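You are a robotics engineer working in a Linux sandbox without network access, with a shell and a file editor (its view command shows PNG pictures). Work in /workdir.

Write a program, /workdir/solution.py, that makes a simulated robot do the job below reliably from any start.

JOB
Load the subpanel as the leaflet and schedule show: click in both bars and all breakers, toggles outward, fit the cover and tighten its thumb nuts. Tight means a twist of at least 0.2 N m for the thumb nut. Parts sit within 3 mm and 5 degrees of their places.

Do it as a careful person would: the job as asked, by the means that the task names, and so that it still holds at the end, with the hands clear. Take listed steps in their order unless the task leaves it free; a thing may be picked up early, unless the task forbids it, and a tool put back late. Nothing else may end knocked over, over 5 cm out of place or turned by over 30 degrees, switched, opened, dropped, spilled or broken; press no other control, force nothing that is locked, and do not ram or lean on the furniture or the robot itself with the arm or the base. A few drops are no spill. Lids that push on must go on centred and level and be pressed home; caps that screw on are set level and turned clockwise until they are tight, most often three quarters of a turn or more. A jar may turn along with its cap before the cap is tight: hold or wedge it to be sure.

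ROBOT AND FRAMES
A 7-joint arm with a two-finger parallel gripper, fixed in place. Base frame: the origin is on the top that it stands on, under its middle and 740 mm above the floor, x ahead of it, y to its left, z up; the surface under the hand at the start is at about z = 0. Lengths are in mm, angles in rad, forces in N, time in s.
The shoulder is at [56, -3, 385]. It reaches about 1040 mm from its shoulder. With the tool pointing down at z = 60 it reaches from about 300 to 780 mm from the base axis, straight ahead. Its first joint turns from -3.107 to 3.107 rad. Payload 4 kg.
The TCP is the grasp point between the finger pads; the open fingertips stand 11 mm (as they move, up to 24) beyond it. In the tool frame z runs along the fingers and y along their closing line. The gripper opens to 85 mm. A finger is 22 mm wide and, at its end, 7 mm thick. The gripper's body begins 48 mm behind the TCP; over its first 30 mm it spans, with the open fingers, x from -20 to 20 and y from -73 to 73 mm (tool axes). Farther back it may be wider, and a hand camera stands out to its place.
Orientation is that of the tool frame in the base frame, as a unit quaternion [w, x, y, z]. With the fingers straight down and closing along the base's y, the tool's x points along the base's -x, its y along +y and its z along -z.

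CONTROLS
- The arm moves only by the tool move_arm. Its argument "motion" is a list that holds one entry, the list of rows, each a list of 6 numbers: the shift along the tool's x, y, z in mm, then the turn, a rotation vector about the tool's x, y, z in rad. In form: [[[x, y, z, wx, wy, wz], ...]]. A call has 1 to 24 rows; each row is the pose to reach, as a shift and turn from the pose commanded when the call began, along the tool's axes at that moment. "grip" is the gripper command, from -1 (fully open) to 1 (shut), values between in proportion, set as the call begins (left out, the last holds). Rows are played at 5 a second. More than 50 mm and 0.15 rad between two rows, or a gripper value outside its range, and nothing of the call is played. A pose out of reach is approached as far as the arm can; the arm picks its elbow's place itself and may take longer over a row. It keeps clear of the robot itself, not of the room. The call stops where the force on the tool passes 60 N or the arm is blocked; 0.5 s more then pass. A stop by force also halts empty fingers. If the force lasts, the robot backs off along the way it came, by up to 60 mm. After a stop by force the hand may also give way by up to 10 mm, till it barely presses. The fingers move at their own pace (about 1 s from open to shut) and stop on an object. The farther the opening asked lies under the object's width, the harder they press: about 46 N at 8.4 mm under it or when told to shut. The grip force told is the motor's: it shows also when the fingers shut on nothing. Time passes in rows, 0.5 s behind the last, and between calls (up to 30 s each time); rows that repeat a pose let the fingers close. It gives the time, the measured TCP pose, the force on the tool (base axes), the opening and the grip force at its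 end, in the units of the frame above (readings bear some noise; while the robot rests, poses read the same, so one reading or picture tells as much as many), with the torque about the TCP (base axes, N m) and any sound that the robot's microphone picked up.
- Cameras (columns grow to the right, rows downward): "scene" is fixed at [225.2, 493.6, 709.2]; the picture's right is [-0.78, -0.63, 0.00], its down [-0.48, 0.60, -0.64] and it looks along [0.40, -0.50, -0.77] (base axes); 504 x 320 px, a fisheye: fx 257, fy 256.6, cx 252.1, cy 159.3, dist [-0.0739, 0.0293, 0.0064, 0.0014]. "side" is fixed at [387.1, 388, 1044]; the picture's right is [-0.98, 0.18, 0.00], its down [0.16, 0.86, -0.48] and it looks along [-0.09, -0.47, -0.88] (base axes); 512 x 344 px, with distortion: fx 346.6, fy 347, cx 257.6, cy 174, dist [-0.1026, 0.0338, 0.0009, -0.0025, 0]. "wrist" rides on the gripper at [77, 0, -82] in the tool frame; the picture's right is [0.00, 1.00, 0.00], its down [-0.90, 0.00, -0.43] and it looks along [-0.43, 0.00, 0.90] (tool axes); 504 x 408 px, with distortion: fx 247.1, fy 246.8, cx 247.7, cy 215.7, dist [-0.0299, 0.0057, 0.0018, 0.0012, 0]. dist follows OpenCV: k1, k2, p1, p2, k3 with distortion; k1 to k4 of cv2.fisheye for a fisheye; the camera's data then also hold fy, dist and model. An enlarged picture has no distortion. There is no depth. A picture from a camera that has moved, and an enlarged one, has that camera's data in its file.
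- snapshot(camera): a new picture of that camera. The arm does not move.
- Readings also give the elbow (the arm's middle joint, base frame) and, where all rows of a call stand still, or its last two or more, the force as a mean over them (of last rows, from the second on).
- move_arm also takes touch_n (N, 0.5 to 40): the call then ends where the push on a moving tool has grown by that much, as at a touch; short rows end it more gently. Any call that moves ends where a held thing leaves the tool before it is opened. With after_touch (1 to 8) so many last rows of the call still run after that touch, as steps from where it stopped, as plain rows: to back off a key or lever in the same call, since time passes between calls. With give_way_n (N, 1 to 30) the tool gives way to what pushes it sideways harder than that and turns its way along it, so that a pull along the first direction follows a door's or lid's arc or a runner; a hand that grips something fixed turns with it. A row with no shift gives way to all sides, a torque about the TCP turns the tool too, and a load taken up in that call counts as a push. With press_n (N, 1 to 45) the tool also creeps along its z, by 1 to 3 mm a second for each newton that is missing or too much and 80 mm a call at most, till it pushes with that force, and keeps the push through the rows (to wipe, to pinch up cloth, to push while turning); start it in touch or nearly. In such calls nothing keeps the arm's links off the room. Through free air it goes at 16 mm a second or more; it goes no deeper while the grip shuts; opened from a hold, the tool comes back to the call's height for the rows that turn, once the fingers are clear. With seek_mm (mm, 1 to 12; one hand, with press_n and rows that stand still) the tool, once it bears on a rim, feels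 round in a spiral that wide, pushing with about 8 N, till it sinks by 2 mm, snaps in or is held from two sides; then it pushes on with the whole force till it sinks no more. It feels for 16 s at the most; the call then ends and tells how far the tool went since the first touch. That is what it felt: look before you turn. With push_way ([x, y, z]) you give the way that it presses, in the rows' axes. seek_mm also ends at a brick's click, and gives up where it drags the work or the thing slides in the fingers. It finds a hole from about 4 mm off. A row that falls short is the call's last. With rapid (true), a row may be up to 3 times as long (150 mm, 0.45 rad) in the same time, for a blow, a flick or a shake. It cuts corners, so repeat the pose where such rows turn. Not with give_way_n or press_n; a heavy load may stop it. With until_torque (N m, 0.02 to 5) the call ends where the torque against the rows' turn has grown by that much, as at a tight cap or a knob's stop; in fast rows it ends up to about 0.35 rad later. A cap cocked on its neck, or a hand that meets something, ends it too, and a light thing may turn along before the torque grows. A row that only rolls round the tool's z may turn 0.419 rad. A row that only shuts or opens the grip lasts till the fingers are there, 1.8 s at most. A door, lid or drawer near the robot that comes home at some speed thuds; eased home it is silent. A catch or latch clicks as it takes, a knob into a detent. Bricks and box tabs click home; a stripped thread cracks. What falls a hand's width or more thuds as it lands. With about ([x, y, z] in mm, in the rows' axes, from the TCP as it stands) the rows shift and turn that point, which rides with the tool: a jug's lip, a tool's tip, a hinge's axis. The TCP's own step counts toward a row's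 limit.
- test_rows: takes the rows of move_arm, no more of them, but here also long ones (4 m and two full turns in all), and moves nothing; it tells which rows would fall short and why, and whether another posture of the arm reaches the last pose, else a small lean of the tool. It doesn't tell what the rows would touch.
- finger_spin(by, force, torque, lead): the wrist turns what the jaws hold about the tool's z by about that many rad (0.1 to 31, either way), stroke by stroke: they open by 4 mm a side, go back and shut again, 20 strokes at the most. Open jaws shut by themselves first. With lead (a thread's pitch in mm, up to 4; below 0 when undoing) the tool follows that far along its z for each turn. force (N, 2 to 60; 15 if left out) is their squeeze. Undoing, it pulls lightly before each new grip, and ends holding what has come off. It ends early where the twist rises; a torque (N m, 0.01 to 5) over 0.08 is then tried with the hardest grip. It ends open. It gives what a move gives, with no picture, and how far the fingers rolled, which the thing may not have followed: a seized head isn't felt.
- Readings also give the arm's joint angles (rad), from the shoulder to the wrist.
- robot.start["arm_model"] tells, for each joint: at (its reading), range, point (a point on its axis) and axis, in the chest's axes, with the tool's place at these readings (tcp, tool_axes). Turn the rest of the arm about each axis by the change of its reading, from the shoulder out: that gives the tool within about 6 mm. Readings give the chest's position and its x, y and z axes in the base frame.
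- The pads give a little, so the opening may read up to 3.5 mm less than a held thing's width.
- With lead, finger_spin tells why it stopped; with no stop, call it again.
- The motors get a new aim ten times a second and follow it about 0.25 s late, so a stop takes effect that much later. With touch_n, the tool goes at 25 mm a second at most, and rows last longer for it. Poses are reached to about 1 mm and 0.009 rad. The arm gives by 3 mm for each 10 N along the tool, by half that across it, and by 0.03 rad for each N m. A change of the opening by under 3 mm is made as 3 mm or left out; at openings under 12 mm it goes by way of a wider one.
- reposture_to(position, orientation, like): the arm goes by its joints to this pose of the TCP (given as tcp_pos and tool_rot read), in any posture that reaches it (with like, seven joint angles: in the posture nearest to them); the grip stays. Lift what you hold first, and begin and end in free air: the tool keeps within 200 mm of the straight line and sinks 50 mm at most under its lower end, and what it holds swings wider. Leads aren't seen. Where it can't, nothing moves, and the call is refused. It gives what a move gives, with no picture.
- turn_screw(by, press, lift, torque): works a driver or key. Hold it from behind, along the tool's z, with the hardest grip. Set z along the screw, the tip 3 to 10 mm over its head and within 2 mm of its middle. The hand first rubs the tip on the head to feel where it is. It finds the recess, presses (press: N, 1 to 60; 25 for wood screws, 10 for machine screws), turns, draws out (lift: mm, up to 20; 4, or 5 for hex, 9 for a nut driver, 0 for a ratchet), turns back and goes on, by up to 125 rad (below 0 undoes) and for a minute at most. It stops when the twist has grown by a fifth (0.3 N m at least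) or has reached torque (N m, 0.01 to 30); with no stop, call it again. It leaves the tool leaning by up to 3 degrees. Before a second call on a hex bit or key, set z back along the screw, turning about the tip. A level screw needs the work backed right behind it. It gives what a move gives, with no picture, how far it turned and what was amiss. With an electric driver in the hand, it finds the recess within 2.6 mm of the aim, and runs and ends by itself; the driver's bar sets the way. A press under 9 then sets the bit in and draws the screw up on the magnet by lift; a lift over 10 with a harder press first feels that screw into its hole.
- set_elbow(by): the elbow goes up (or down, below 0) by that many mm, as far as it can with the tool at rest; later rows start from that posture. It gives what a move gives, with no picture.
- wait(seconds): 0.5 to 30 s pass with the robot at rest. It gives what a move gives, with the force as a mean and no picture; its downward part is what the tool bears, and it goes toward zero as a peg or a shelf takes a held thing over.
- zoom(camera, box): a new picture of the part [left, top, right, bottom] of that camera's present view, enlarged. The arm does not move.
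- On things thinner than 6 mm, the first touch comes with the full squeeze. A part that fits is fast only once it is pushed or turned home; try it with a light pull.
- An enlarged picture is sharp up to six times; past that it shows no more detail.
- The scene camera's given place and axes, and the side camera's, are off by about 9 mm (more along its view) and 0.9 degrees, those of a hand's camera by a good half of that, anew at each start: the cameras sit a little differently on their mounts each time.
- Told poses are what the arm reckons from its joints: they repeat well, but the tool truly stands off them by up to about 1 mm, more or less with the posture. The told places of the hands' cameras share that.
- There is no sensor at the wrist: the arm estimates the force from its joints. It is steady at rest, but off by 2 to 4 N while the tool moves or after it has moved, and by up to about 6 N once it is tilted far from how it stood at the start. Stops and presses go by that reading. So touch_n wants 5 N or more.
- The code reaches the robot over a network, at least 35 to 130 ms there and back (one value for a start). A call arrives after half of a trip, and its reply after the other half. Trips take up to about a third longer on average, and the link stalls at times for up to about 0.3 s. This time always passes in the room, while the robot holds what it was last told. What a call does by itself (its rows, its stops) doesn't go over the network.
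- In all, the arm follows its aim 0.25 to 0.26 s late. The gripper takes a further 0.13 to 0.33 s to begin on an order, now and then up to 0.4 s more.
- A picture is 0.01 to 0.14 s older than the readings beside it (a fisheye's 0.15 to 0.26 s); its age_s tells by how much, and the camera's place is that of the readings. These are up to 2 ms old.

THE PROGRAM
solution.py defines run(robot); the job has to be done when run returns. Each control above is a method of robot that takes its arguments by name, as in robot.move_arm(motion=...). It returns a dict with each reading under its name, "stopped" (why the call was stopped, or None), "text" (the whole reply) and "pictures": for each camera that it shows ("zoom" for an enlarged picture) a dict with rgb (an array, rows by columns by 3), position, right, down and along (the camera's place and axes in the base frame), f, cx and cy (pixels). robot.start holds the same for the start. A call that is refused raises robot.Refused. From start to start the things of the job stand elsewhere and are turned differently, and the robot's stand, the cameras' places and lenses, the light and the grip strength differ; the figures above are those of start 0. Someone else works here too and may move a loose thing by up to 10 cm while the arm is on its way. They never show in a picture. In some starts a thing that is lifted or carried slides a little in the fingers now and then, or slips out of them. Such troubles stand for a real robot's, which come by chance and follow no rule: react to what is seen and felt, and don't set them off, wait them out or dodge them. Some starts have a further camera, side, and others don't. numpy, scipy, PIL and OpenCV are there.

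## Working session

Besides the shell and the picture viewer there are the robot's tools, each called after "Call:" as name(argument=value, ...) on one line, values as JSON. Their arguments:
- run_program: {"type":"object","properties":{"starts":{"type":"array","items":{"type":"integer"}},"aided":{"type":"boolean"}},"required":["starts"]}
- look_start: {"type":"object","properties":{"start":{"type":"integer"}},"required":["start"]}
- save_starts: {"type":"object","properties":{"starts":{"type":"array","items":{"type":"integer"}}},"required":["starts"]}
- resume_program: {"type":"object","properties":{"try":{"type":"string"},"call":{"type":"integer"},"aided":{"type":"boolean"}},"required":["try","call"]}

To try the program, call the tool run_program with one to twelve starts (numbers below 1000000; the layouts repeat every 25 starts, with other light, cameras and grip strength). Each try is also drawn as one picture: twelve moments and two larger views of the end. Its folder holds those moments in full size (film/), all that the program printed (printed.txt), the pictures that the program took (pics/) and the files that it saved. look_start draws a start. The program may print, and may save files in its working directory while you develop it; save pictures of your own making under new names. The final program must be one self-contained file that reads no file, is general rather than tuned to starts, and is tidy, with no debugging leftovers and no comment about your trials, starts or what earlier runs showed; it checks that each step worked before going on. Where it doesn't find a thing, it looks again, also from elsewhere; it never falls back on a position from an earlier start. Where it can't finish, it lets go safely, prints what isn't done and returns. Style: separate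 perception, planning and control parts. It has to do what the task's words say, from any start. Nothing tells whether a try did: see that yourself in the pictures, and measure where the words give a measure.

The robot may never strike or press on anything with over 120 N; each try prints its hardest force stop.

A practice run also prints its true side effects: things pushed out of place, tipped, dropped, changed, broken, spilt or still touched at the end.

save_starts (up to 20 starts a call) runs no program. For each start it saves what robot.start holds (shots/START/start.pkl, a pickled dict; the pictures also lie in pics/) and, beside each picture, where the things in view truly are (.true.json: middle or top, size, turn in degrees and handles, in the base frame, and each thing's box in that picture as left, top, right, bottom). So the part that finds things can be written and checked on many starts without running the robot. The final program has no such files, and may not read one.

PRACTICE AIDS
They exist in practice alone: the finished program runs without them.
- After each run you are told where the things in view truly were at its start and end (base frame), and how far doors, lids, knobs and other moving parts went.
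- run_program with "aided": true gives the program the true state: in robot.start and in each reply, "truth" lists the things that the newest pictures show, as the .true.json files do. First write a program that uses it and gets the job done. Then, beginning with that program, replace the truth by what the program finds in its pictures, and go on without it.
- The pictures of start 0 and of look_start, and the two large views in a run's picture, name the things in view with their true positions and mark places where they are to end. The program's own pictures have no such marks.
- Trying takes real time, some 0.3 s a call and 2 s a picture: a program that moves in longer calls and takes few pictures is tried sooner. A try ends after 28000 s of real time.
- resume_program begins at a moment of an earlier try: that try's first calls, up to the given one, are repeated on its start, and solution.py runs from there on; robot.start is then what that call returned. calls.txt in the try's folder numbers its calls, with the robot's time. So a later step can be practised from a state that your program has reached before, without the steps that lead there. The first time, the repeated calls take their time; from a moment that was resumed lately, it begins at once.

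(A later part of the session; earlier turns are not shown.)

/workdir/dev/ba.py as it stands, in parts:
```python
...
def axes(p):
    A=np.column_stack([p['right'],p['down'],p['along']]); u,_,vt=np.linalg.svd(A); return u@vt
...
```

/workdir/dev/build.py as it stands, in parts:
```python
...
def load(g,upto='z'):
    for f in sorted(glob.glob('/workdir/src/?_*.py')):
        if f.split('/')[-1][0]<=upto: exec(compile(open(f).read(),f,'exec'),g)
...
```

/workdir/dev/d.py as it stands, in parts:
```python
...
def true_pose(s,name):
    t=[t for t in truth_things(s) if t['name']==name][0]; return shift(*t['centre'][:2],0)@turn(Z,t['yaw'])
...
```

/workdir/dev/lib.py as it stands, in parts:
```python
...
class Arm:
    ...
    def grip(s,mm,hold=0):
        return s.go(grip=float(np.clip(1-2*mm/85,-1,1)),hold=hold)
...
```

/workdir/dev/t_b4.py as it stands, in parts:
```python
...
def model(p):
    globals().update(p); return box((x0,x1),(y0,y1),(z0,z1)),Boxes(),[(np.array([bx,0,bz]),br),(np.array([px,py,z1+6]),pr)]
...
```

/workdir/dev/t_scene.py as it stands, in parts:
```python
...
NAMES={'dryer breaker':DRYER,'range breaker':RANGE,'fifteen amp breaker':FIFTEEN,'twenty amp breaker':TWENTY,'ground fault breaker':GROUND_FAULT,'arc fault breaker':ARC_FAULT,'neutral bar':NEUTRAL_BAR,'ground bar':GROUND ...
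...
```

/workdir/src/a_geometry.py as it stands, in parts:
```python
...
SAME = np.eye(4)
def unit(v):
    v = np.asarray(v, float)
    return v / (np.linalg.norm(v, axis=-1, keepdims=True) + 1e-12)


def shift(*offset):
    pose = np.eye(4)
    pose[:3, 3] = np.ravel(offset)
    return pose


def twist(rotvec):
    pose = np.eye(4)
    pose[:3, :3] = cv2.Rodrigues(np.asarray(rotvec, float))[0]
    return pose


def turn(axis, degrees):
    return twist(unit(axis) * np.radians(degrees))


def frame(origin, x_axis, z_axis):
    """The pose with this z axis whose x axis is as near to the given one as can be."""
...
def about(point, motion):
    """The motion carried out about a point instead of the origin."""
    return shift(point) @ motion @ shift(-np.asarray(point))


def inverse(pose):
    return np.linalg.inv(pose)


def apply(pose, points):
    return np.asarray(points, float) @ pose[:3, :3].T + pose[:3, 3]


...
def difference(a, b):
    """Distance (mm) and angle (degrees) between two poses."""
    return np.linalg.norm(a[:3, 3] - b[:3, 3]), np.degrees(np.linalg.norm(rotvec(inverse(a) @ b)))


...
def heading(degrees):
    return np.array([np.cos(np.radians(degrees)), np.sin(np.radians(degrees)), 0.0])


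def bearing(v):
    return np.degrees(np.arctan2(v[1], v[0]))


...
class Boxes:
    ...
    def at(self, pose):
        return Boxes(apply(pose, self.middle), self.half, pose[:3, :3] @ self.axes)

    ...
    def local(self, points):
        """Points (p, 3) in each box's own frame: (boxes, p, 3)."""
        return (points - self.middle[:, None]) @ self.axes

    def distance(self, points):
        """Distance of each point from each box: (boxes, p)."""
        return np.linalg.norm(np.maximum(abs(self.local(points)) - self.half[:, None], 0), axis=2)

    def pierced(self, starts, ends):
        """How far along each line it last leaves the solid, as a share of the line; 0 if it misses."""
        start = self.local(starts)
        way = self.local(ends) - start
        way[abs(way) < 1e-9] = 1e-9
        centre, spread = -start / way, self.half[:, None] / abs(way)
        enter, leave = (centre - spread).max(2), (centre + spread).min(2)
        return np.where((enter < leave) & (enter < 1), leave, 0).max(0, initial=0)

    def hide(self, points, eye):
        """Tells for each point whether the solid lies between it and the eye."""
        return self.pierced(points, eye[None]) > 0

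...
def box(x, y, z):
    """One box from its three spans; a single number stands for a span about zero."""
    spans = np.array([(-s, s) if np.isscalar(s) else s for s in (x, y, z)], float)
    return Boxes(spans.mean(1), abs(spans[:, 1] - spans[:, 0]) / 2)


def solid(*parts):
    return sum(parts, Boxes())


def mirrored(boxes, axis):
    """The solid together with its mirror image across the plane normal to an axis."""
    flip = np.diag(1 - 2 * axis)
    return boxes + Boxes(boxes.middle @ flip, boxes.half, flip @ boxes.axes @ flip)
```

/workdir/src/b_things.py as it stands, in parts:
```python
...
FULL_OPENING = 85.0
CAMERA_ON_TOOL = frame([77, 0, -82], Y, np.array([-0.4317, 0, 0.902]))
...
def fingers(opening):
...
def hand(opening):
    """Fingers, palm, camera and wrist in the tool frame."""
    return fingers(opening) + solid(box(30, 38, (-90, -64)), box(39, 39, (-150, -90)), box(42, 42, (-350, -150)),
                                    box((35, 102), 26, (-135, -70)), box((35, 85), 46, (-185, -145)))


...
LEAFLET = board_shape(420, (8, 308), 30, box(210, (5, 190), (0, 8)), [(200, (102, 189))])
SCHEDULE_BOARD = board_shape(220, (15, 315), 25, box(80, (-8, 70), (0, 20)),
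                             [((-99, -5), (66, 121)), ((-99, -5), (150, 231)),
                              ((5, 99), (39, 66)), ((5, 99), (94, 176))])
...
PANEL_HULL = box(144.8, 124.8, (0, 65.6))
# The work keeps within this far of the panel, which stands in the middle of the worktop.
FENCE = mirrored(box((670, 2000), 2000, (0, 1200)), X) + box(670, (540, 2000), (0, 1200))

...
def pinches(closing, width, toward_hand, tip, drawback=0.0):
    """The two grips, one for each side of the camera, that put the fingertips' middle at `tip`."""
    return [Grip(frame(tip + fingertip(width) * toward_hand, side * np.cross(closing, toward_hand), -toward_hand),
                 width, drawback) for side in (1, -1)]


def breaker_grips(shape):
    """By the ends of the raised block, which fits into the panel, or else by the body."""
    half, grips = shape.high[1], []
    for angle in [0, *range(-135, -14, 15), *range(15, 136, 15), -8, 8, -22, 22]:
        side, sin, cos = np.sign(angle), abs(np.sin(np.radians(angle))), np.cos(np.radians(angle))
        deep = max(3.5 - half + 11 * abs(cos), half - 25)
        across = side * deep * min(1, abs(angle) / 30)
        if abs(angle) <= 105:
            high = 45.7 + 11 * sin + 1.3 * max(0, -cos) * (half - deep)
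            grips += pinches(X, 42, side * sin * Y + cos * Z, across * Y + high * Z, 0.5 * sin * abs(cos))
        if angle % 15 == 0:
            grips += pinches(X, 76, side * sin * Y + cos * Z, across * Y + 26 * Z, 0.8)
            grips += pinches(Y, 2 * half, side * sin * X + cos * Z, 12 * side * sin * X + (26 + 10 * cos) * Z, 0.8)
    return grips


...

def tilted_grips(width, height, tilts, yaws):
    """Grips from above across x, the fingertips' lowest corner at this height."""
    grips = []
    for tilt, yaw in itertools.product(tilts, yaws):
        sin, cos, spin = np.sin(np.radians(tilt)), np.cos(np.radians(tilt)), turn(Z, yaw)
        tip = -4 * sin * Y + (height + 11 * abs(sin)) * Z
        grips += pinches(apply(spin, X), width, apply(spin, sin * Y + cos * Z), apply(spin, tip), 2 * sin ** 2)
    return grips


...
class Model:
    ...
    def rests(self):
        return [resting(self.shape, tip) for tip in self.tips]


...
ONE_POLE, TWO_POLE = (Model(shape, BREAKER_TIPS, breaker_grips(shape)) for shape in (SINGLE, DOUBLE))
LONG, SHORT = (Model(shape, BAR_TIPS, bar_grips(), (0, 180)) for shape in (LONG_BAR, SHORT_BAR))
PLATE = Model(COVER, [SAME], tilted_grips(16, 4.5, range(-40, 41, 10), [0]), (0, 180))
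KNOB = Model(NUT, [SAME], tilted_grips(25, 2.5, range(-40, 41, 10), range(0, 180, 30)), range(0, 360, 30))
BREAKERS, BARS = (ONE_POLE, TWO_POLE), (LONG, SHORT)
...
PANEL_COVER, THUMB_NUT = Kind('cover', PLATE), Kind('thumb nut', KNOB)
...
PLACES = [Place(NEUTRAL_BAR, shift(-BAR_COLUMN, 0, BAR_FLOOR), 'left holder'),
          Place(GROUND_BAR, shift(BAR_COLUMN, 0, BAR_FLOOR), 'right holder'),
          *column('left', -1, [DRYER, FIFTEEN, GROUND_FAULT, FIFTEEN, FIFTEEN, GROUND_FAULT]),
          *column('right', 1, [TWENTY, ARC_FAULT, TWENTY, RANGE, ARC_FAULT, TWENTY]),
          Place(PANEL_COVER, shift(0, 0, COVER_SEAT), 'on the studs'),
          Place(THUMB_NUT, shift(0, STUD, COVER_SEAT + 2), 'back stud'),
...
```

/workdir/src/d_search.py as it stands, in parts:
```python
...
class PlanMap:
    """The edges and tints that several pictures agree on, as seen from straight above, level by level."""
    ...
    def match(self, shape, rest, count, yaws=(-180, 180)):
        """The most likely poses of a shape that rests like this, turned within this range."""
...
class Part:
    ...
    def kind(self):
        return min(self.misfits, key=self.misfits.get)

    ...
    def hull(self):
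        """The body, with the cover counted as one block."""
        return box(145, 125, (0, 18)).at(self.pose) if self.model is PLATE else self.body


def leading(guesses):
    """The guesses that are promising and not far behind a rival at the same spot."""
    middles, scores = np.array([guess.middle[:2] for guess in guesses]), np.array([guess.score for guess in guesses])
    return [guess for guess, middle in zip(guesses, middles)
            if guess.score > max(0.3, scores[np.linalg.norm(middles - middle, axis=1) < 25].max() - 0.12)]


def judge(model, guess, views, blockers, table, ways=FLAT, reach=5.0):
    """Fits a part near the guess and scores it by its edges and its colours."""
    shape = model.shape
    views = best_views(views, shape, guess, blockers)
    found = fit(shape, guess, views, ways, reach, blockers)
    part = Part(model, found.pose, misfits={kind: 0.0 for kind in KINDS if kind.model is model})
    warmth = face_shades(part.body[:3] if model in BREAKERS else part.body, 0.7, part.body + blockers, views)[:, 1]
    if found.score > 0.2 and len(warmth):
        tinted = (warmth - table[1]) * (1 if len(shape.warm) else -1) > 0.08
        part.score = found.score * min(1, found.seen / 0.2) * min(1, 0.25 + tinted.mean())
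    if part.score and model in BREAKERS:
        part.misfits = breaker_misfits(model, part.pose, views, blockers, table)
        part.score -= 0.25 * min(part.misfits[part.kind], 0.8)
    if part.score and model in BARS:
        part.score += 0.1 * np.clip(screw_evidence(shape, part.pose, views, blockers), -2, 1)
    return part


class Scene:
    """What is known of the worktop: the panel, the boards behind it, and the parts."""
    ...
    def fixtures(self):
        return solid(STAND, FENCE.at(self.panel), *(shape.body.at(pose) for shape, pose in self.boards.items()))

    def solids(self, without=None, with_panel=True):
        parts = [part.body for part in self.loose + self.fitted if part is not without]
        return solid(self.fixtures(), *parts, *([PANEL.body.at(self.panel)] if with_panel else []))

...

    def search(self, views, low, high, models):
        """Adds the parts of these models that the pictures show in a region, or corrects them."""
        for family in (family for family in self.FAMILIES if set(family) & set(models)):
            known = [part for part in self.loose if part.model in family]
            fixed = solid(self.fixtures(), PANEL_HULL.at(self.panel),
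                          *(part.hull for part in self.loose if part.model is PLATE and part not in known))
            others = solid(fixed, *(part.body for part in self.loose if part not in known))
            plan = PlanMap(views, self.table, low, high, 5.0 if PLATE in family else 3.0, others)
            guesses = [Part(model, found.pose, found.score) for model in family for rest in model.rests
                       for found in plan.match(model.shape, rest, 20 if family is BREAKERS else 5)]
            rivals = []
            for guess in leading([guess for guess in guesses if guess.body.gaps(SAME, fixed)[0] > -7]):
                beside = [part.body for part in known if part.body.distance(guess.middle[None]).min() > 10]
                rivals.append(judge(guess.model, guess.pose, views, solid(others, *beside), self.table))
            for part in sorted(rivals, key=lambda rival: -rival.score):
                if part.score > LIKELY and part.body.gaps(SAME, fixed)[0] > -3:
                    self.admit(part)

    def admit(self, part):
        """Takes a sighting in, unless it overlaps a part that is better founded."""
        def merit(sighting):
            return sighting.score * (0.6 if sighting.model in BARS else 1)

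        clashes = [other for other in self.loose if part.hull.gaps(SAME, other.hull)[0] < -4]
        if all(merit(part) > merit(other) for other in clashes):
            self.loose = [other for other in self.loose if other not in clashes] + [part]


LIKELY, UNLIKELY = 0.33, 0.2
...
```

```bash
cd /workdir && python - <<'E'
p='/workdir/src/a_geometry.py'; s=open(p).read()
s=s.replace('''        start = self.local(starts)
        way = self.local(ends) - start
        way[abs(way) < 1e-9] = 1e-9
        centre, spread = -start / way, self.half[:, None] / abs(way)
        enter, leave = (centre - spread).max(2), (centre + spread).min(2)
''','''        start = self.local(starts)
        way = self.local(ends) - start + 1e-9
        centre, spread = -start / way, self.half[..., None] / abs(way)
        enter, leave = (centre - spread).max(1), (centre + spread).min(1)
''')
s=s.replace('''        """Points (p, 3) in each box's own frame: (boxes, p, 3)."""
        return (points - self.middle[:, None]) @ self.axes
''','''        """Points (p, 3) in each box's own frame: (boxes, 3, p)."""
        return self.axes.transpose(0, 2, 1) @ (points.T - self.middle[..., None])
''')
s=s.replace("return np.linalg.norm(np.maximum(abs(self.local(points)) - self.half[:, None], 0), axis=2)","return np.linalg.norm(np.maximum(abs(self.local(points)) - self.half[..., None], 0), axis=1)")
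open(p,'w').write(s)
p='/workdir/src/b_things.py'; s=open(p).read()
s=s.replace("FENCE = mirrored(box((670, 2000), 2000, (0, 1200)), X) + box(670, (540, 2000), (0, 1200))","FENCE = mirrored(box((670, 2000), 2000, (0, 1200)), X) + mirrored(box(670, (540, 2000), (0, 1200)), Y)")
open(p,'w').write(s)
p='/workdir/src/d_search.py'; s=open(p).read()
i=s.index("    def search(self, views, low, high, models"); j=s.index("    def admit(self, part):")
s=s[:i]+'''    def search(self, views, low, high, models, thorough=False):
        """Adds the parts of these models that the pictures show in a region, or corrects them.
        A thorough search also tries the ways to lie that only a fall brings about."""
        fixed, plan = self.fixtures() + PANEL_HULL.at(self.panel), None
        for family in (family for family in self.FAMILIES if set(family) & set(models)):
            if PLATE in family:
                self.search_map(PlanMap(views, self.table, low, high, 5.0, fixed), family, thorough)
                continue
            covers = [part.hull for part in self.loose if part.model is PLATE and not thorough]
            plan = plan or PlanMap(views, self.table, low, high, 3.0, solid(fixed, *covers))
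            self.search_map(plan, family, thorough)

    def search_map(self, plan, family, thorough):
        guesses = [Part(model, found.pose, found.score) for model in family
                   for rest in model.rests[:None if thorough else 3]
                   for found in plan.match(model.shape, rest, 20 if family is BREAKERS else 6)]
        rivals = []
        for guess in leading([guess for guess in guesses if guess.body.gaps(SAME, plan.blockers)[0] > -7]):
            beside = [part.body for part in self.loose if part.body.gaps(SAME, guess.body)[0] > -4]
            rivals.append(judge(guess.model, guess.pose, plan.views, solid(plan.blockers, *beside), self.table))
        for part in sorted(rivals, key=lambda rival: -rival.score):
            if part.score > LIKELY and part.body.gaps(SAME, plan.blockers)[0] > -3:
                self.admit(part)

'''+s[j:]
s=s.replace("min(1, 0.25 + tinted.mean())","min(1, tinted.mean() / 0.7)")
s=s.replace("if part.hull.gaps(SAME, other.hull)[0] < -4]","if part.body.gaps(SAME, other.body)[0] < -4\n                   or part.model is other.model is PLATE]")
open(p,'w').write(s)
E
cat > src/e_plan.py <<'E'
# ======================================================================================
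# Planning: the arm's reach and its routes
# ======================================================================================

SHOULDER = np.array([60.0, 0.0, 384.8])
UPPER_ARM, FOREARM, WRIST = 420.8, 314.3, 309.5
NEAREST, FARTHEST = 252.0, 715.0        # the wrist's centre from the shoulder
DOWN = turn(Y, 180) @ turn(Z, 180)      # fingers down, camera ahead
TABLE = box(2000, 2000, (-50, -1))


class Setback(Exception):
    """A step can't be done, or didn't work, as things stand."""


class Posture:
    """How the arm stands, with its elbow up, for each of many poses of the tool."""

    def __init__(self, tools):
        tools = np.reshape(tools, (-1, 4, 4))
        self.wrist = tools[:, :3, 3] - WRIST * tools[:, :3, 2]
        arm = self.wrist - SHOULDER
        self.span = np.linalg.norm(arm, axis=1)
        bend = np.arccos(np.clip((self.span ** 2 - UPPER_ARM ** 2 - FOREARM ** 2) / (2 * UPPER_ARM * FOREARM), -1, 1))
        lean = np.arccos(arm[:, 2] / self.span) - np.arctan2(FOREARM * np.sin(bend), UPPER_ARM + FOREARM * np.cos(bend))
        self.swing = np.arctan2(arm[:, 1], arm[:, 0])
        forearm = Rotation.from_euler('ZY', np.column_stack([self.swing, lean + bend])).as_matrix()
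        self.elbow = self.wrist - FOREARM * forearm[:, :, 2]
        m = forearm.transpose(0, 2, 1) @ tools[:, :3, :3] * [-1, -1, 1]
        self.flex = np.arccos(np.clip(m[:, 2, 2], -1, 1)) * np.where(m[:, 0, 2] < 0, -1, 1)
        self.roll = -np.arctan2(m[:, 1, 0] - m[:, 0, 1], m[:, 0, 0] + m[:, 1, 1])
        self.wring = -np.arctan(m[:, 1, 2] / (m[:, 0, 2] + 1e-9)) * np.minimum(1, abs(self.flex) / 0.4)
        self.joints = np.column_stack([self.swing, lean, 0 * lean, bend, self.wring, self.flex, self.roll - self.wring])

    @property
    def reachable(self):
        return ((self.span > NEAREST - 1) & (self.span < FARTHEST + 1) & (abs(self.swing) < 2.6) & (abs(self.flex) < 1.9)
                & (abs(self.roll) < 2.8) & (abs(self.roll - self.wring) < 2.8))

    @property
    def strain(self):
        """Grows toward the joints' ends; infinite beyond them."""
        ends = (np.maximum(abs(self.joints[:, 6]) - 1.5, 0) ** 2 / 3 + np.maximum(abs(self.wring) - 0.6, 0) ** 2
                + np.maximum(NEAREST + 15 - self.span, 0) / 50 + np.maximum(self.span - FARTHEST + 40, 0) / 80)
        return np.where(self.reachable, ends, np.inf)

    def forearm_gap(self, obstacles):
        points = np.linspace(self.wrist, self.elbow, 5).reshape(-1, 3)
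        tall = obstacles[obstacles.middle[:, 2] + np.linalg.norm(obstacles.half, axis=1) > 150]
        return tall.distance(points).min(0, initial=1e3).reshape(5, -1).min(0) - 50


def within_reach(tools):
    """The tool's poses, each moved outward or inward just as far as the arm needs."""
    arm = tools[:, :3, 3] - WRIST * tools[:, :3, 2] - SHOULDER
    out = np.linalg.norm(arm[:, :2], axis=1)
    least, most = (np.sqrt(np.maximum(span ** 2 - arm[:, 2] ** 2, 0)) for span in (NEAREST, FARTHEST))
    tools = tools.copy()
    tools[:, :2, 3] += unit(arm[:, :2]) * (np.clip(out, np.maximum(least, 150), most) - out)[:, None]
    return tools


def coordinates(tool):
    """A pose as swing, distance and height of the wrist, tilt against the upright, and roll."""
    wrist = tool[:3, 3] - WRIST * tool[:3, 2] - SHOULDER
    swing = np.arctan2(wrist[1], wrist[0])
    local = twist(-swing * Z) @ tool
    tilt = unit(np.cross(-Z, local[:3, 2])) * np.arccos(np.clip(-local[2, 2], -1, 1))
    roll = np.radians(bearing((twist(-tilt) @ local)[:3, 0]))
    return np.r_[swing, apply(twist(-swing * Z), tool[:3, 3] - SHOULDER), tilt[:2], roll]


def sweep(start, end, count):
    """Poses from one set of coordinates to another, both included."""
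    steps = np.linspace(start, end, count)
    swing = Rotation.from_rotvec(np.outer(steps[:, 0], Z))
    tilt = Rotation.from_rotvec(np.pad(steps[:, 4:6], ((0, 0), (0, 1))))
    tools = np.tile(SAME, (count, 1, 1))
    tools[:, :3, :3] = (swing * tilt * Rotation.from_rotvec(np.outer(steps[:, 6], Z))).as_matrix() @ DOWN[:3, :3]
    tools[:, :3, 3] = swing.apply(steps[:, 1:4]) + SHOULDER
    return tools


def travel(start, end):
    """About how far the hand goes between coordinates, with turns counted as ways too."""
    change = (end - start) * [450, 1, 1, 1, 330, 330, 200]
    return np.linalg.norm(change, axis=-1)


def plan_route(start, goal, body, obstacles):
    """Poses that take the hand, whose solid is `body`, clear of everything; and its gap at each."""
    obstacles = obstacles + TABLE
    ends = np.array([start, goal])
    end_gaps = np.minimum(body.gaps(ends, obstacles), 20) - 1.5

    def leg(a, b):
        wanted = sweep(a, b, int(travel(a, b) / 9) + 2)
        tools = within_reach(wanted)
        offsets = np.linalg.norm(tools[:, None, :3, 3] - ends[:, :3, 3], axis=2)
        tools[offsets.min(1) < 1] = wanted[offsets.min(1) < 1]
        posture, gaps = Posture(tools), body.gaps(tools, obstacles, 40)
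        needed = np.minimum((end_gaps + 0.2 * np.maximum(offsets - 10, 0)).min(1), 20)
        fine = ((posture.reachable | (offsets[:, 0] < 25)).all() and (abs(np.diff(posture.wring)) < 1.2).all()
                and (gaps >= needed).all() and (posture.forearm_gap(obstacles) > 10).all())
        return (tools, gaps) if fine else None

    nodes = [coordinates(start), coordinates(goal)]
    for tool in (start, goal):
        offsets = [height * Z for height in (30, 70, 120, 190, 280)] + [-80 * tool[:3, 2], -160 * tool[:3, 2]]
        offsets += [110 * heading(angle) + height * Z for angle in range(0, 360, 60) for height in (8, 90)]
        stops = [coordinates(via) for via in within_reach(np.array([shift(offset) @ tool for offset in offsets]))]
        nodes += stops + [stop * [1, 1, 1, 1, 0, 0, 1] for stop in stops[1:5]] + [stops[4] * [1, 1, 1, 1, 0, 0, 0]]
    nodes = np.array(nodes)
    lengths = travel(nodes[:, None], nodes[None]) + 25
    stuck = [k for k in range(2, len(nodes)) if leg(nodes[k], nodes[k]) is None]
    lengths[stuck], lengths[:, stuck] = np.inf, np.inf
    legs = {}
    for _ in range(400):
        costs, before = dijkstra(lengths, indices=1, return_predecessors=True)
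        if np.isinf(costs[0]):
            break
        node, route = 0, []
        while node != 1:
            pair = node, before[node]
            if pair not in legs:
                legs[pair] = leg(nodes[node], nodes[before[node]])
            if legs[pair] is None:
                lengths[pair] = lengths[pair[::-1]] = np.inf
                break
            route.append(legs[pair])
            node = before[node]
        else:
            return route
    raise Setback('no clear route')


def camera_poses(target, toward_eye, distance):
    """Poses of the tool that show the target from that side, in the picture's part beyond the fingers."""
    ahead = frame(target + distance * toward_eye, X, -toward_eye)
    return np.array([ahead @ turn(Z, roll) @ turn(X, -8) @ inverse(CAMERA_ON_TOOL) for roll in range(0, 360, 20)])


def plan_lookout(targets, sides, distance, start, opening, obstacles, blockers):
    """The tool's best pose for a picture of these points; `sides` are (way to the eye, drawback)."""
    middle, best, here = targets.mean(0), (np.inf, None), coordinates(start)
    for toward_eye, drawback in sides:
        tools = camera_poses(middle, toward_eye, distance)
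        posture = Posture(tools)
        cost = (drawback + posture.strain + 4 * blockers.hide(targets, middle + distance * toward_eye).mean()
                + travel(here, np.array([coordinates(tool) for tool in tools])) / 800)
        if cost.min() < best[0]:
            gaps = np.minimum(hand(opening).gaps(tools, obstacles + TABLE), posture.forearm_gap(obstacles))
            cost[gaps < 25] = np.inf
            best = min(best, (cost.min(), tools[cost.argmin()]), key=lambda pair: pair[0])
    if best[1] is None:
        raise Setback('no place to look from')
    return best[1]


def slanted(degrees, toward):
    return np.cos(np.radians(degrees)) * Z + np.sin(np.radians(degrees)) * unit(toward)


FROM_ABOVE = [(Z, 0.0)] + [(slanted(slant, heading(angle)), slant / 40) for slant in (18, 36) for angle in range(0, 360, 45)]


# ======================================================================================
# Planning: grips, and setting a part down on the way to turn it over
# ======================================================================================

APPROACH = 35.0     # the hand comes to a grip, and leaves it, along the fingers over this distance


def grip_costs(model, poses, grips, obstacles):
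    """How awkward each grip is on the part at each pose; infinite where it can't be taken."""
    poses = np.reshape(poses, (-1, 4, 4))
    tools = poses[:, None] @ np.array([grip.pose for grip in grips])
    backed = tools @ shift(-APPROACH * Z)
    costs = (Posture(tools).strain + np.where(Posture(backed).span > NEAREST - 4, 0, np.inf)).reshape(len(poses), -1)
    costs += np.array([grip.drawback for grip in grips]) + 1.2 * (1 + tools[..., 2, 2])
    costs[tools[..., 2, 2] > 0.05] = np.inf
    obstacles = obstacles + TABLE
    for width in {grip.width for grip in grips}:
        mine = np.array([grip.width == width for grip in grips])
        opening = grips[mine.argmax()].opening
        for body, where in ((fingers(int(width)), tools), (hand(opening), tools), (hand(opening), backed)):
            chosen = np.isfinite(costs) & mine
            if chosen.any():
                gaps = body.gaps(where[chosen], obstacles, 12)
                costs[chosen] += np.where(gaps > 2, (12 - gaps) / 30, np.inf)
    chosen = np.isfinite(costs)
    if chosen.any():
        costs[chosen] += np.where(Posture(tools[chosen]).forearm_gap(obstacles) > 15, 0, np.inf)
    return costs


def free_spots(scene, part, count=5):
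    """Roomy spots on the table, within easy reach and not far out of the part's way."""
    grid = np.array([(x, y, 0) for x in range(-520, 521, 20) for y in range(-280, 341, 20)])
    spots = apply(scene.panel, grid)
    room = scene.solids(without=part).distance(spots + 10 * Z).min(0)
    out = np.linalg.norm(spots[:, :2] - SHOULDER[:2], axis=1)
    detour = sum(np.linalg.norm(spots - point, axis=1) for point in (part.middle, scene.panel[:3, 3]))
    cost = detour / 400 + np.maximum(abs(out - 450) - 60, 0) / 50 + np.maximum(130 - room, 0) / 30
    cost[(room < 62) | (abs(np.arctan2(spots[:, 1], spots[:, 0] - SHOULDER[0])) > 2.1)] = np.inf
    chosen = []
    while len(chosen) < count and np.isfinite(cost.min()):
        chosen.append((spots[cost.argmin()], cost.min()))
        cost[np.linalg.norm(spots - chosen[-1][0], axis=1) < 90] = np.inf
    return chosen


class Transfer:
    """The cheapest chain of grips and stops on the table that takes a part to its place."""
    STOP = 2.0

    def __init__(self, scene, part, place):
        self.model, self.obstacles = part.model, scene.solids(without=part)
        self.goals = [scene.panel @ place.pose @ turn(Z, yaw) for yaw in part.model.yaws]
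        stops = [(shift(spot) @ turn(Z, yaw) @ rest, cost / 3) for spot, cost in free_spots(scene, part)
                 for rest in part.model.rests[:4 if part.model in BARS else 3] for yaw in range(0, 360, 30)]
        stops = [(pose, cost) for pose, cost in stops if part.model.shape.body.gaps(pose, self.obstacles)[0] > 10]
        self.poses = np.array(self.goals + [pose for pose, _ in stops])
        self.costs = grip_costs(self.model, self.poses, self.model.grips, self.obstacles)
        self.costs[:len(self.goals)] += [0 if fits_place(self.model, grip) else np.inf for grip in self.model.grips]
        toll = np.array([0.0] * len(self.goals) + [self.STOP + cost for _, cost in stops])
        self.remaining = np.where(toll > 0, np.inf, 0)
        for _ in range(4):
            self.once_held = (self.costs + self.remaining[:, None]).min(0)
            self.remaining = np.where(toll > 0, toll + (self.costs + self.once_held).min(1), 0)

    def grips(self, pose):
        """The grips that can be taken on the part at this pose with what they cost in all, best first."""
        costs = grip_costs(self.model, pose, self.model.grips, self.obstacles)[0] + self.once_held
        return [(self.model.grips[k], costs[k]) for k in np.argsort(costs) if np.isfinite(costs[k])]

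    def targets(self, grip, held):
        """Where to take the part, which is now held like this, best first, and whether that is its place."""
        planned = self.costs[:, self.model.grips.index(grip)] + self.remaining
        actual = grip_costs(self.model, self.poses, [held], self.obstacles)[:, 0] + self.remaining
        costs = np.minimum(actual, planned + (0 if difference(grip.pose, held.pose) < (3, 4) else np.inf))
        return [(self.poses[k], k < len(self.goals)) for k in np.argsort(costs) if np.isfinite(costs[k])]


def fits_place(model, grip):
    """A breaker is pressed home by its raised block."""
    return model not in BREAKERS or grip.width == 42
E
cat > dev/t_plan.py <<'E'
from d import *
from t_scene import NAMES
B=pickle.load(open('tmp/big.pkl','rb'))
def truth_scene(s,flip=0):
    sc=Scene(None); sc.panel=true_pose(s,'subpanel'); sc.boards={LEAFLET:B[s]['leaf'] if s in B else sc.panel@shift(0,215,0),SCHEDULE_BOARD:sc.panel@shift(-375,272,0)}
    for t in truth_things(s):
        if t['name'] not in NAMES: continue
        k=NAMES[t['name']]; m=k.model; r=m.rests[0 if t['tilt']<45 else 1 if m in BARS else 1+flip]
        yaw=t['yaw']+(180*flip if m in BARS else 0)
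        sc.loose.append(Part(m,shift(*t['centre'][:2],0)@turn(Z,yaw)@r,1,{k:0}))
    return sc
def chain(tr,pose):
    out=[]
    for i in range(5):
        g=tr.grips(pose)
        if not g: return out+['FAIL'],pose
        g,c=g[0]; p,last=tr.targets(g,g)[0]; t=lambda T:int(round(np.degrees(np.arccos(-(T@g.pose)[2,2]))))
        out.append(f"{g.width:.0f}:{t(pose)}>{t(p)}"); pose=p
        if last: return out,pose
if __name__=='__main__':
  for s in (list(map(int,sys.argv[1:])) or range(25)):
    sc=truth_scene(s); out=[]; t0=time.time()
    for pl in PLACES:
        if pl.kind is THUMB_NUT: sc.loose.append(Part(KNOB,sc.panel@shift(400,180,0),1,{THUMB_NUT:0}))
        c=[p for p in sc.loose if p.kind is pl.kind]
        if not c: out.append('-'); continue
        p=min(c,key=lambda p:grip_costs(p.model,p.pose,p.model.grips,sc.solids(p)).min()); tr=Transfer(sc,p,pl); ch,pose=chain(tr,p.pose); out.append(','.join(map(str,ch)))
        sc.loose.remove(p); p.pose=tr.goals[0]; sc.fitted.append(p)
    print(s,round(time.time()-t0),' '.join(out))
E
python dev/t_plan.py 0 8 6 15
```

```text
0 13 18:15>75,14:75>15 14:0>0 42:15>75,42:0>0 42:15>75,42:0>0 42:15>75,42:0>0 76:15>75,42:0>0 FAIL FAIL 42:60>30 42:0>0,42:30>60,42:0>0 42:45>45,42:0>0 42:68>22 42:15>75,42:0>0 FAIL FAIL 25:0>0 25:10>10
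8 13 FAIL 18:45>45,14:75>15 42:45>45,42:0>0 42:0>0 42:15>75,42:0>0 42:45>45,42:0>0 FAIL FAIL 42:75>15 42:30>60,42:0>0 42:15>15,42:45>45,42:0>0 42:0>0,42:75>15 FAIL FAIL FAIL 25:0>0 25:20>20
6 13 18:45>45,14:75>15 18:45>45,14:75>15 42:30>60,42:0>0 76:15>75,42:0>0 42:30>60,42:0>0 42:0>0,42:30>60,42:0>0 42:15>75,42:0>0 FAIL 42:68>22 42:0>0 42:0>0,42:45>45,42:0>0 42:15>15,42:60>30 FAIL FAIL FAIL 25:0>0 25:20>20
15 12 18:15>75,14:60>30 18:45>45,14:60>30 42:30>60,42:0>0 42:0>0 42:30>60,42:0>0 42:0>0 42:0>0,42:45>45,42:0>0 42:15>75,42:0>0 42:30>60,42:0>0 42:15>75,42:0>0 42:30>60,42:0>0 42:0>0 FAIL FAIL FAIL 25:0>0 25:10>10
```

```bash
cd /workdir && python - <<'E'
p='/workdir/src/b_things.py'; s=open(p).read()
s=s.replace('''    @property
    def opening(self):
        """How far the fingers stand open to come to the part and to leave it."""
        return int(min(self.width + 12, FULL_OPENING))
''','''    def opening(self, in_panel=False):
        """How far the fingers stand open to come to the part and to leave it."""
        return int(min(self.width + (6 if in_panel else 12), FULL_OPENING))
''')
open(p,'w').write(s)
p='/workdir/src/e_plan.py'; s=open(p).read()
s=s.replace("def grip_costs(model, poses, grips, obstacles):","def grip_costs(poses, grips, obstacles, in_panel=False):")
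s=s.replace("opening = grips[mine.argmax()].opening\n","opening = grips[mine.argmax()].opening(in_panel)\n")
s=s.replace("np.where(gaps > 2, (12 - gaps) / 30, np.inf)","np.where(gaps > (1 if in_panel else 2), (12 - gaps) / 30, np.inf)")
i=s.index("        self.poses = np.array(self.goals +"); j=s.index("def fits_place")
s=s[:i]+'''        self.poses = np.array(self.goals + [pose for pose, _ in stops])
        self.costs = self.costs_at_targets(self.model.grips)
        toll = np.array([0.0] * len(self.goals) + [self.STOP + cost for _, cost in stops])
        self.remaining = np.where(toll > 0, np.inf, 0)
        for _ in range(4):
            self.once_held = (self.costs + self.remaining[:, None]).min(0)
            self.remaining = np.where(toll > 0, toll + (self.costs + self.once_held).min(1), 0)

    def costs_at_targets(self, grips):
        unfit = [0 if self.model not in BREAKERS or grip.width == 42 else np.inf for grip in grips]
        return np.vstack([grip_costs(self.goals, grips, self.obstacles, in_panel=True) + unfit,
                          grip_costs(self.poses[len(self.goals):], grips, self.obstacles)])

    def grips(self, pose):
        """The grips that can be taken on the part at this pose with what they cost in all, best first."""
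        costs = grip_costs(pose, self.model.grips, self.obstacles)[0] + self.once_held
        return [(self.model.grips[k], costs[k]) for k in np.argsort(costs) if np.isfinite(costs[k])]

    def targets(self, grip, held):
        """Where to take the part, which is now held like this, best first, and whether that is its place."""
        distance, angle = difference(grip.pose, held.pose)
        costs = self.costs_at_targets([grip if distance < 3 and angle < 4 else held])[:, 0] + self.remaining
        return [(self.poses[k], k < len(self.goals)) for k in np.argsort(costs) if np.isfinite(costs[k])]


'''
open(p,'w').write(s)
E
sed -i 's/grip_costs(p.model,p.pose/grip_costs(p.pose/' dev/t_plan.py; (python dev/t_plan.py $(seq 0 12) > tmp/a.txt &  python dev/t_plan.py $(seq 13 24) > tmp/b.txt; wait); cat tmp/a.txt tmp/b.txt | sed 's/42://g; s/,0>0//g'
```

```text
0 12 18:15>75,14:75>15 14:0>0 15>75 15>75 15>75 76:15>75 FAIL FAIL 60>30 0>0,30>60 45>45 68>22 15>75 FAIL 16:0>0 25:0>0 25:10>10
1 11 18:15>75,14:60>30 18:30>60,14:75>15 30>60 30>60 FAIL FAIL FAIL FAIL 15>75 0>0,30>60 FAIL 68>22 FAIL FAIL 16:10>10 25:0>0 25:30>30
2 10 18:30>60,14:45>45 18:15>75,14:60>30 8>8 0>0 30>60 30>60 15>75 FAIL 30>60 15>75 30>60 75>15 FAIL FAIL 16:0>0 25:0>0 25:10>10
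3 9 FAIL 18:45>45,14:60>30 30>60 15>75 FAIL FAIL FAIL FAIL 15>75 0>0,30>60 15>75 8>8 FAIL FAIL 16:10>10 25:0>0 25:30>30
4 10 18:45>45,14:60>30 18:30>60,14:60>30 15>15,75>15 0>0,45>45 30>60 45>45 30>60 FAIL 30>60,8>8 15>75,8>8 30>60 FAIL 30>60 45>45 16:10>10 25:0>0 25:0>0
5 11 18:45>45,14:75>15 18:15>75,14:60>30 0>0 30>60 0>0,45>45 30>60 FAIL FAIL 45>45 45>45 30>60 75>15 FAIL FAIL 16:0>0 25:0>0 25:20>20
6 10 18:45>45,14:60>30 18:45>45,14:75>15 30>60 76:15>75 30>60 0>0,30>60 15>75 FAIL 68>22 0>0 0>0,45>45 15>15,60>30 FAIL FAIL 16:0>0 25:0>0 25:20>20
7 11 18:30>60,14:45>45 18:15>75,14:60>30 15>75 45>45 8>8 30>60 30>60 FAIL 60>30 0>0 15>75 76:30>30,60>30 FAIL FAIL 16:0>0 25:0>0 25:10>10
8 12 FAIL 18:45>45,14:60>30 45>45 0>0 15>75 45>45 FAIL FAIL 75>15 30>60 15>15,45>45 0>0,75>15 FAIL FAIL 16:0>0 25:0>0 25:20>20
9 11 14:0>0 18:45>45,14:60>30 15>75 0>0 30>60 FAIL FAIL FAIL 30>60 15>75 FAIL 0>0,68>22 FAIL FAIL 16:10>10 25:0>0 25:20>20
10 11 FAIL 18:30>60,14:60>30 0>0,30>60 30>60 FAIL 76:15>75 30>60 FAIL 60>30 15>75 15>75 76:30>30,60>30 FAIL FAIL 16:0>0 25:0>0 25:10>10
11 13 18:30>60,14:60>30 18:15>15,18:30>60,14:60>30 0>0 15>75 45>45 30>60 15>75 FAIL 45>45 0>0 15>75 0>0,68>22 FAIL FAIL 16:0>0 25:0>0 25:20>20
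12 11 14:0>0 18:30>60,14:60>30 15>15,30>60 30>60 0>0 45>45 30>60 30>60 0>0,68>22 30>60 76:15>75 15>15,68>22 FAIL FAIL 16:0>0 25:0>0 25:10>10
13 11 14:0>0 18:45>45,14:75>15 0>0,45>45 0>0,30>60 15>75 30>60 30>60 15>15,45>45 8>8 30>60 76:15>75,8>8 75>15 0>0,30>60 15>75 16:10>10 25:0>0 25:0>0
14 10 FAIL 18:15>75,14:60>30 FAIL 0>0 15>75 30>60 15>15,30>60 15>15,45>45 0>0 30>60 15>75 0>0,68>22 45>45 15>15,45>45 16:0>0 25:0>0 25:0>0
15 11 18:15>75,14:60>30 18:45>45,14:60>30 30>60 0>0 30>60 0>0 0>0,45>45 15>75 45>45 15>75 30>60 0>0 FAIL FAIL 16:0>0 25:0>0 25:10>10
16 11 FAIL 18:60>30,14:60>30 15>15,30>60 15>75 30>60 76:15>75 15>15,45>45 76:15>75 0>0 15>75 30>60 76:45>45,60>30 76:30>30,30>60 FAIL 16:0>0 25:0>0 25:10>10
17 10 18:15>75,14:45>45 18:45>45,14:60>30 15>75 30>60 0>0 45>45 30>60 76:0>0,45>45 0>0 76:45>45 15>75,8>8 68>22 30>60 45>45 16:0>0 25:0>0 25:0>0
18 11 18:15>75,14:45>45 18:45>45,14:60>30 76:45>45,30>60 0>0 15>75 15>75 15>15,45>45 45>45 15>75,8>8 0>0,30>60 15>15,30>60,8>8 76:30>30,68>22 45>45 76:0>0,30>60 16:10>10 25:0>0 25:0>0
19 10 FAIL 18:45>45,14:75>15 30>60 30>60 0>0 FAIL FAIL FAIL 15>75 0>0 15>75 0>0,68>22 FAIL FAIL 16:10>10 25:0>0 25:20>20
20 12 14:0>0 18:30>60,14:60>30 30>60 45>45 30>60 76:15>75 60>30 FAIL 30>60 15>75 76:30>30,30>60 8>8 FAIL FAIL 16:0>0 25:0>0 25:20>20
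21 10 FAIL 18:30>60,14:60>30 45>45 0>0,60>30 0>0 30>60 30>60 76:15>15,60>30 45>45 0>0 45>45 15>15,75>15 FAIL FAIL 16:0>0 25:0>0 25:10>10
22 10 14:0>0 18:45>45,14:60>30 15>75 0>0 0>0,75>15 45>45 15>75 30>60 8>8 30>60 30>60 76:30>30,60>30 FAIL FAIL 16:0>0 25:0>0 25:10>10
23 10 18:15>75,14:45>45 18:60>30,14:60>30 60>30 30>60 30>60 15>75 15>15,30>60 76:0>0,45>45 15>75 15>15,45>45 15>75 75>15 FAIL FAIL 16:0>0 25:0>0 25:10>10
24 10 14:0>0 18:60>30,14:60>30 15>75 15>75 45>45 0>0,45>45 FAIL FAIL 60>30 30>60 30>60 76:15>15,75>15 FAIL FAIL 16:10>10 25:0>0 25:20>20
```

```bash
cd /workdir && cat > dev/t1.py <<'E'
from t_plan import *
for s,k in((8,7),(1,13)):
    sc=truth_scene(s); sc.loose=[]
    for pl in PLACES[:k]: sc.fitted.append(Part(pl.kind.model,sc.panel@pl.pose))
    G=sc.panel@PLACES[k].pose; print(s,G[:3,3]); O=sc.solids()
    for g in ONE_POLE.grips:
        T=G@g.pose
        if g.width!=42 or T[2,2]>-.6: continue
        p=Posture(T); loc=inverse(sc.panel)@T
        if loc[1,2]>0.01 or loc[1,0]<0: continue
        h=hand(48); gaps=np.array([h[i:i+1].gaps(T,O)[0] for i in range(len(h))]); j=np.argmin([h.gaps(T,O[i:i+1])[0] for i in range(len(O))])
        print(loc[:3,2],p.span.round(),Posture(T@shift(-35*Z)).span.round(),p.joints[0],p.reachable,gaps.argmin(),gaps.min().round(1),apply(inverse(sc.panel),O.middle[j]),p.forearm_gap(O).round())
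E
python dev/t1.py
```

```text
8 [233.8 141.5  14. ]
[ 0.  0. -1.] [224.] [228.] [ 0.68  0.72  0.    2.59  0.   -0.17 -0.68] [False] 0 2.6 [-41.5 -50.8  38.7] [104.]
[-0.   -0.71 -0.71] [439.] [458.] [ 0.33  1.01  0.    1.89 -0.28  1.01 -0.09] [ True] 15 -21.5 [-49.05  63.5   77.  ] [156.]
[-0.   -0.5  -0.87] [370.] [385.] [ 0.39  0.85  0.    2.12 -0.31  0.68 -0.1 ] [ True] 6 3.0 [-41.5 -50.8  65. ] [236.]
[-0.   -0.26 -0.97] [296.] [306.] [ 0.5   0.74  0.    2.36 -0.32  0.3  -0.18] [ True] 0 2.6 [-41.5 -50.8  38.7] [177.]
[-0.   -0.14 -0.99] [262.] [269.] [ 0.57  0.71  0.    2.47 -0.21  0.11 -0.36] [ True] 0 2.6 [-41.5 -50.8  38.7] [143.]
[-0.   -0.37 -0.93] [331.] [343.] [ 0.44  0.78  0.    2.25 -0.35  0.49 -0.1 ] [ True] 0 2.6 [-41.5 -50.8  38.7] [207.]
1 [206.09  19.84  14.  ]
[ 0.  0. -1.] [148.] [153.] [ 0.13  0.89  0.    2.86  0.   -0.61 -0.15] [False] 0 2.6 [ 41.5 -50.8  38.7] [46.]
[-0.   -0.26 -0.97] [234.] [245.] [ 0.08  0.75  0.    2.56 -0.06  0.09 -0.03] [False] 0 2.6 [ 41.5 -50.8  38.7] [133.]
[-0.   -0.5  -0.87] [315.] [330.] [ 0.05  0.84  0.    2.3  -0.07  0.53 -0.  ] [ True] 6 3.0 [ 41.5 -50.8  65. ] [212.]
[-0.   -0.71 -0.71] [389.] [409.] [ 0.04  0.99  0.    2.06 -0.05  0.87 -0.01] [ True] 15 -14.4 [49.05 50.8  77.  ] [178.]
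[-0.   -0.14 -0.99] [194.] [202.] [ 0.1   0.76  0.    2.69  0.04 -0.18 -0.15] [False] 0 2.6 [ 41.5 -50.8  38.7] [93.]
[-0.   -0.37 -0.93] [272.] [286.] [ 0.06  0.78  0.    2.44 -0.08  0.31 -0.  ] [ True] 0 2.6 [ 41.5 -50.8  38.7] [171.]
```

```bash
cd /workdir && cat > dev/t1.py <<'E'
from t_plan import *
for s,k in((8,7),):
    sc=truth_scene(s); sc.loose=[]
    for pl in PLACES[:k]: sc.fitted.append(Part(pl.kind.model,sc.panel@pl.pose))
    G=sc.panel@PLACES[k].pose; O=sc.solids()
    for g in ONE_POLE.grips:
        T=G@g.pose; loc=inverse(sc.panel)@T
        if g.width!=42 or T[2,2]>-.6 or loc[1,2]>0.01 or loc[1,0]<0: continue
        print(loc[:3,2],grip_costs(G,[g],O,True),fingers(42).gaps(T,O),hand(48).gaps(T,O),hand(48).gaps(T@shift(-35*Z),O))
E
python dev/t1.py
```

```text
[ 0.  0. -1.] [[inf]] [2.] [2.63] [13.63]
[-0.   -0.71 -0.71] [[inf]] [-0.] [-21.47] [3.28]
[-0.   -0.5  -0.87] [[inf]] [-0.] [3.] [10.1]
[-0.   -0.26 -0.97] [[inf]] [-0.] [2.6] [12.4]
[-0.   -0.14 -0.99] [[inf]] [-0.] [2.62] [13.28]
[-0.   -0.37 -0.93] [[inf]] [-0.] [2.56] [11.01]
```

```bash
cd /workdir && python - <<'E'
p='/workdir/src/b_things.py'; s=open(p).read()
i=s.index("def breaker_grips(shape):"); j=s.index("def tilted_grips(")
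s=s[:i]+'''def sine_cosine(degrees):
    return np.sin(np.radians(degrees)), np.cos(np.radians(degrees))


def breaker_grips(shape):
    """By the ends of the raised block, either within its width, to go in beside a neighbour, or
    clear of the table when it lies on its side; or else by the body."""
    half, grips = shape.high[1], pinches(X, 42, Z, 45.7 * Z)
    for side, angle in itertools.product((-1, 1), (8, 15, 22, 30, 37)):
        sin, cos = sine_cosine(angle)
        across = min(0, half - 1.7 - 11 * cos - 12.3 * sin / cos)
        grips += pinches(X, 42, side * sin * Y + cos * Z, side * across * Y + (45.7 + 11 * sin) * Z, 0.5 * sin * cos)
    for side, angle in itertools.product((-1, 1), range(0, 136, 15)):
        sin, cos = sine_cosine(angle)
        across = max(3.5 - half + 11 * abs(cos), half - 25)
        if 15 <= angle <= 105:
            tip = side * across * Y + (45.7 + 11 * sin + 1.3 * max(0, -cos) * (half - across)) * Z
            grips += pinches(X, 42, side * sin * Y + cos * Z, tip, 0.5 * abs(cos))
        grips += pinches(X, 76, side * sin * Y + cos * Z, side * across * Y + 26 * Z, 0.8)
        grips += pinches(Y, 2 * half, side * sin * X + cos * Z, 12 * side * sin * X + (26 + 10 * cos) * Z, 0.8)
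    return grips


def bar_grips(shape):
    """By the sides, which fits into the holder, or by top and bottom."""
    grips, end = [], shape.high[1] - 12
    for angle, along in itertools.product(range(-60, 61, 15), (-end, -16, 0, 16, end)):
        sin, cos = sine_cosine(angle)
        rise, drawback = 11 * abs(sin), 0.6 * sin ** 2 + abs(along) / 40
        if abs(along) < end:
            grips += pinches(X, 14, sin * Y + cos * Z, (along - 4 * sin) * Y + (4.5 + rise) * Z, drawback)
        for side in (-1, 1):
            tip = (along - 4 * sin) * Y + side * (rise - 4.5) * X + 9 * Z
            grips += pinches(Z, 18, sin * Y + side * cos * X, tip, drawback)
    return grips


'''+s[j:]
s=s.replace("        sin, cos, spin = np.sin(np.radians(tilt)), np.cos(np.radians(tilt)), turn(Z, yaw)\n","        (sin, cos), spin = sine_cosine(tilt), turn(Z, yaw)\n")
s=s.replace("bar_grips(), (0, 180))","bar_grips(shape), (0, 180))")
open(p,'w').write(s)
E
(python dev/t_plan.py $(seq 0 12) > tmp/a.txt &  python dev/t_plan.py $(seq 13 24) > tmp/b.txt; wait); cat tmp/a.txt tmp/b.txt | sed 's/42://g; s/,0>0//g'
```

```text
0 14 18:15>75,14:75>15 14:0>0 15>75 15>75 15>75 76:15>75 FAIL 30>30,15>15 60>30 0>0,30>60 45>45,8>8 68>22 15>75 0>0,30>60,8>8 16:0>0 25:0>0 25:10>10
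1 17 18:15>75,14:60>30 18:30>60,14:75>15 30>60 30>60 30>60,8>8 30>60,8>8 30>60,15>15 0>0,30>60,22>22 15>75 0>0,30>60 15>75,8>8 68>22 76:15>75,22>22 76:0>0,30>60,22>22 16:10>10 25:0>0 25:30>30
2 13 18:30>60,14:45>45 18:15>75,14:60>30 8>8 0>0 30>60 30>60 15>75 30>60,8>8 30>60 15>75 30>60 75>15 15>75,15>15 30>60,15>15 16:0>0 25:0>0 25:10>10
3 13 FAIL 18:45>45,14:60>30 30>60 15>75 8>8 15>75,8>8 0>0,30>60,15>15 30>60,22>22 15>75 0>0,30>60 15>75,8>8 8>8 30>60,15>15 15>75,22>22 16:10>10 25:0>0 25:30>30
4 14 18:45>45,14:60>30 18:30>60,14:60>30 15>15,75>15 0>0,30>60 30>60 30>60 30>60 FAIL 30>60,8>8 15>75 30>60 FAIL 30>60 30>60 16:10>10 25:0>0 25:0>0
5 14 18:45>45,14:75>15 18:15>75,14:60>30 0>0 30>60 0>0,30>60 30>60 0>0,30>60,8>8 76:0>0,30>60,8>8 45>45 45>45,8>8 30>60 68>22 30>60,15>15 FAIL 16:0>0 25:0>0 25:20>20
6 14 18:45>45,14:60>30 18:45>45,14:75>15 30>60 76:15>75 30>60 0>0,30>60 15>75,8>8 30>60,8>8 45>45 0>0 0>0,30>60 15>15,60>30 30>60,15>15 76:30>30,30>60,22>22 16:0>0 25:0>0 25:20>20
7 15 18:30>60,14:45>45 18:60>30,14:60>30 15>75 45>45 0>0 30>60 30>60 0>0,30>60,8>8 45>45 0>0 15>75 76:30>30,60>30 15>75,8>8 30>60,15>15 16:0>0 25:0>0 25:10>10
8 13 18:45>45,14:60>30 18:45>45,14:60>30 53>37 0>0 15>75 30>60 0>0,15>75,8>8 30>60,8>8 45>45 30>60 15>15,30>60 0>0,75>15 30>60,15>15 76:15>15,30>60,15>15 16:0>0 25:0>0 25:20>20
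9 14 14:0>0 18:45>45,14:60>30 15>75 0>0 30>60,8>8 30>60,8>8 76:0>0,30>60,15>15 30>60,15>15 15>75 15>75 76:15>75,8>8 0>0,68>22 30>60,22>22 0>0,30>60,22>22 16:10>10 25:0>0 25:20>20
10 13 FAIL 18:30>60,14:60>30 0>0,15>75 15>75 FAIL 76:15>75 30>60 FAIL 60>30 15>75 15>75 76:30>30,60>30 30>60,8>8 76:30>30,30>60,15>15 16:0>0 25:0>0 25:10>10
11 16 18:30>60,14:60>30 18:15>15,18:30>60,14:60>30 0>0 15>75 30>60 30>60 15>75,8>8 FAIL 15>75 0>0 15>75,8>8 0>0,68>22 30>60,8>8 30>60,8>8 16:0>0 25:0>0 25:20>20
12 13 14:0>0 18:30>60,14:60>30 15>15,30>60 30>60 0>0 30>60 30>60 30>60,8>8 0>0,45>45 30>60 76:15>75 15>15,68>22 15>75,8>8 15>15,30>60,15>15 16:0>0 25:0>0 25:10>10
13 14 14:0>0 18:45>45,14:75>15 0>0,75>15 0>0,30>60 15>75 30>60 30>60 15>15,45>45 8>8 30>60 76:15>75 75>15 0>0,30>60 15>75 16:10>10 25:0>0 25:0>0
14 14 FAIL 18:15>75,14:60>30 FAIL 0>0 15>75 30>60 15>15,30>60 15>15,45>45 0>0 30>60 15>75 0>0,68>22 30>60 15>15,30>60,8>8 16:0>0 25:0>0 25:0>0
15 14 18:15>75,14:60>30 18:45>45,14:60>30 30>60 0>0 30>60 0>0 0>0,45>45 15>75 45>45 15>75 30>60 0>0 0>0,30>60,8>8 76:15>15,30>60,15>15 16:0>0 25:0>0 25:10>10
16 14 FAIL 18:60>30,14:60>30 15>15,30>60 15>75 30>60 76:15>75 15>15,45>45 76:15>75 0>0 15>75 30>60 76:45>45,53>37 76:30>30,30>60,8>8 76:15>15,30>60,8>8 16:0>0 25:0>0 25:10>10
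17 15 18:15>75,14:45>45 18:45>45,14:60>30 15>75 30>60 0>0 45>45 30>60 76:0>0,45>45 0>0 76:45>45 15>75 68>22 30>60 45>45 16:0>0 25:0>0 25:0>0
18 13 18:15>75,14:45>45 18:45>45,14:60>30 76:45>45,30>60 0>0 15>75 15>75 15>15,45>45 45>45 15>75,8>8 0>0,30>60 15>15,15>75 76:30>30,68>22 30>60 76:0>0,30>60 16:10>10 25:0>0 25:0>0
19 14 FAIL 18:45>45,14:75>15 30>60 30>60 8>8 15>75,8>8 30>60,15>15 0>0,30>60,15>15 15>75 0>0 15>75 0>0,68>22 30>60,15>15 15>75,22>22 16:10>10 25:0>0 25:20>20
20 14 14:0>0 18:30>60,14:60>30 30>60 30>60 15>75 76:15>75 45>45,8>8 76:0>0,15>75,8>8 30>60 15>75 76:30>30,30>60 8>8 76:15>15,30>60,15>15 FAIL 16:0>0 25:0>0 25:20>20
21 13 FAIL 18:30>60,14:60>30 53>37 0>0,15>75 0>0 30>60 30>60 76:15>15,15>75,8>8 45>45 0>0 15>75 15>15,75>15 15>75,8>8 30>60,15>15 16:0>0 25:0>0 25:10>10
22 12 14:0>0 18:45>45,14:60>30 15>75 0>0 0>0,75>15 45>45 15>75 30>60 8>8 30>60 30>60 76:30>30,60>30 45>45,8>8 76:30>30,30>60,15>15 16:0>0 25:0>0 25:10>10
23 14 18:15>75,14:45>45 18:60>30,14:60>30 60>30 30>60 30>60 15>75 15>15,30>60 76:0>0,30>60 15>75 15>15,30>60 15>75 75>15 76:15>15,30>60,8>8 FAIL 16:0>0 25:0>0 25:10>10
24 14 14:0>0 18:60>30,14:60>30 15>75 15>75 45>45 0>0,30>60,8>8 30>60,8>8 30>60,15>15 60>30 15>75 30>60 76:15>15,75>15 15>75,15>15 FAIL 16:10>10 25:0>0 25:20>20
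```

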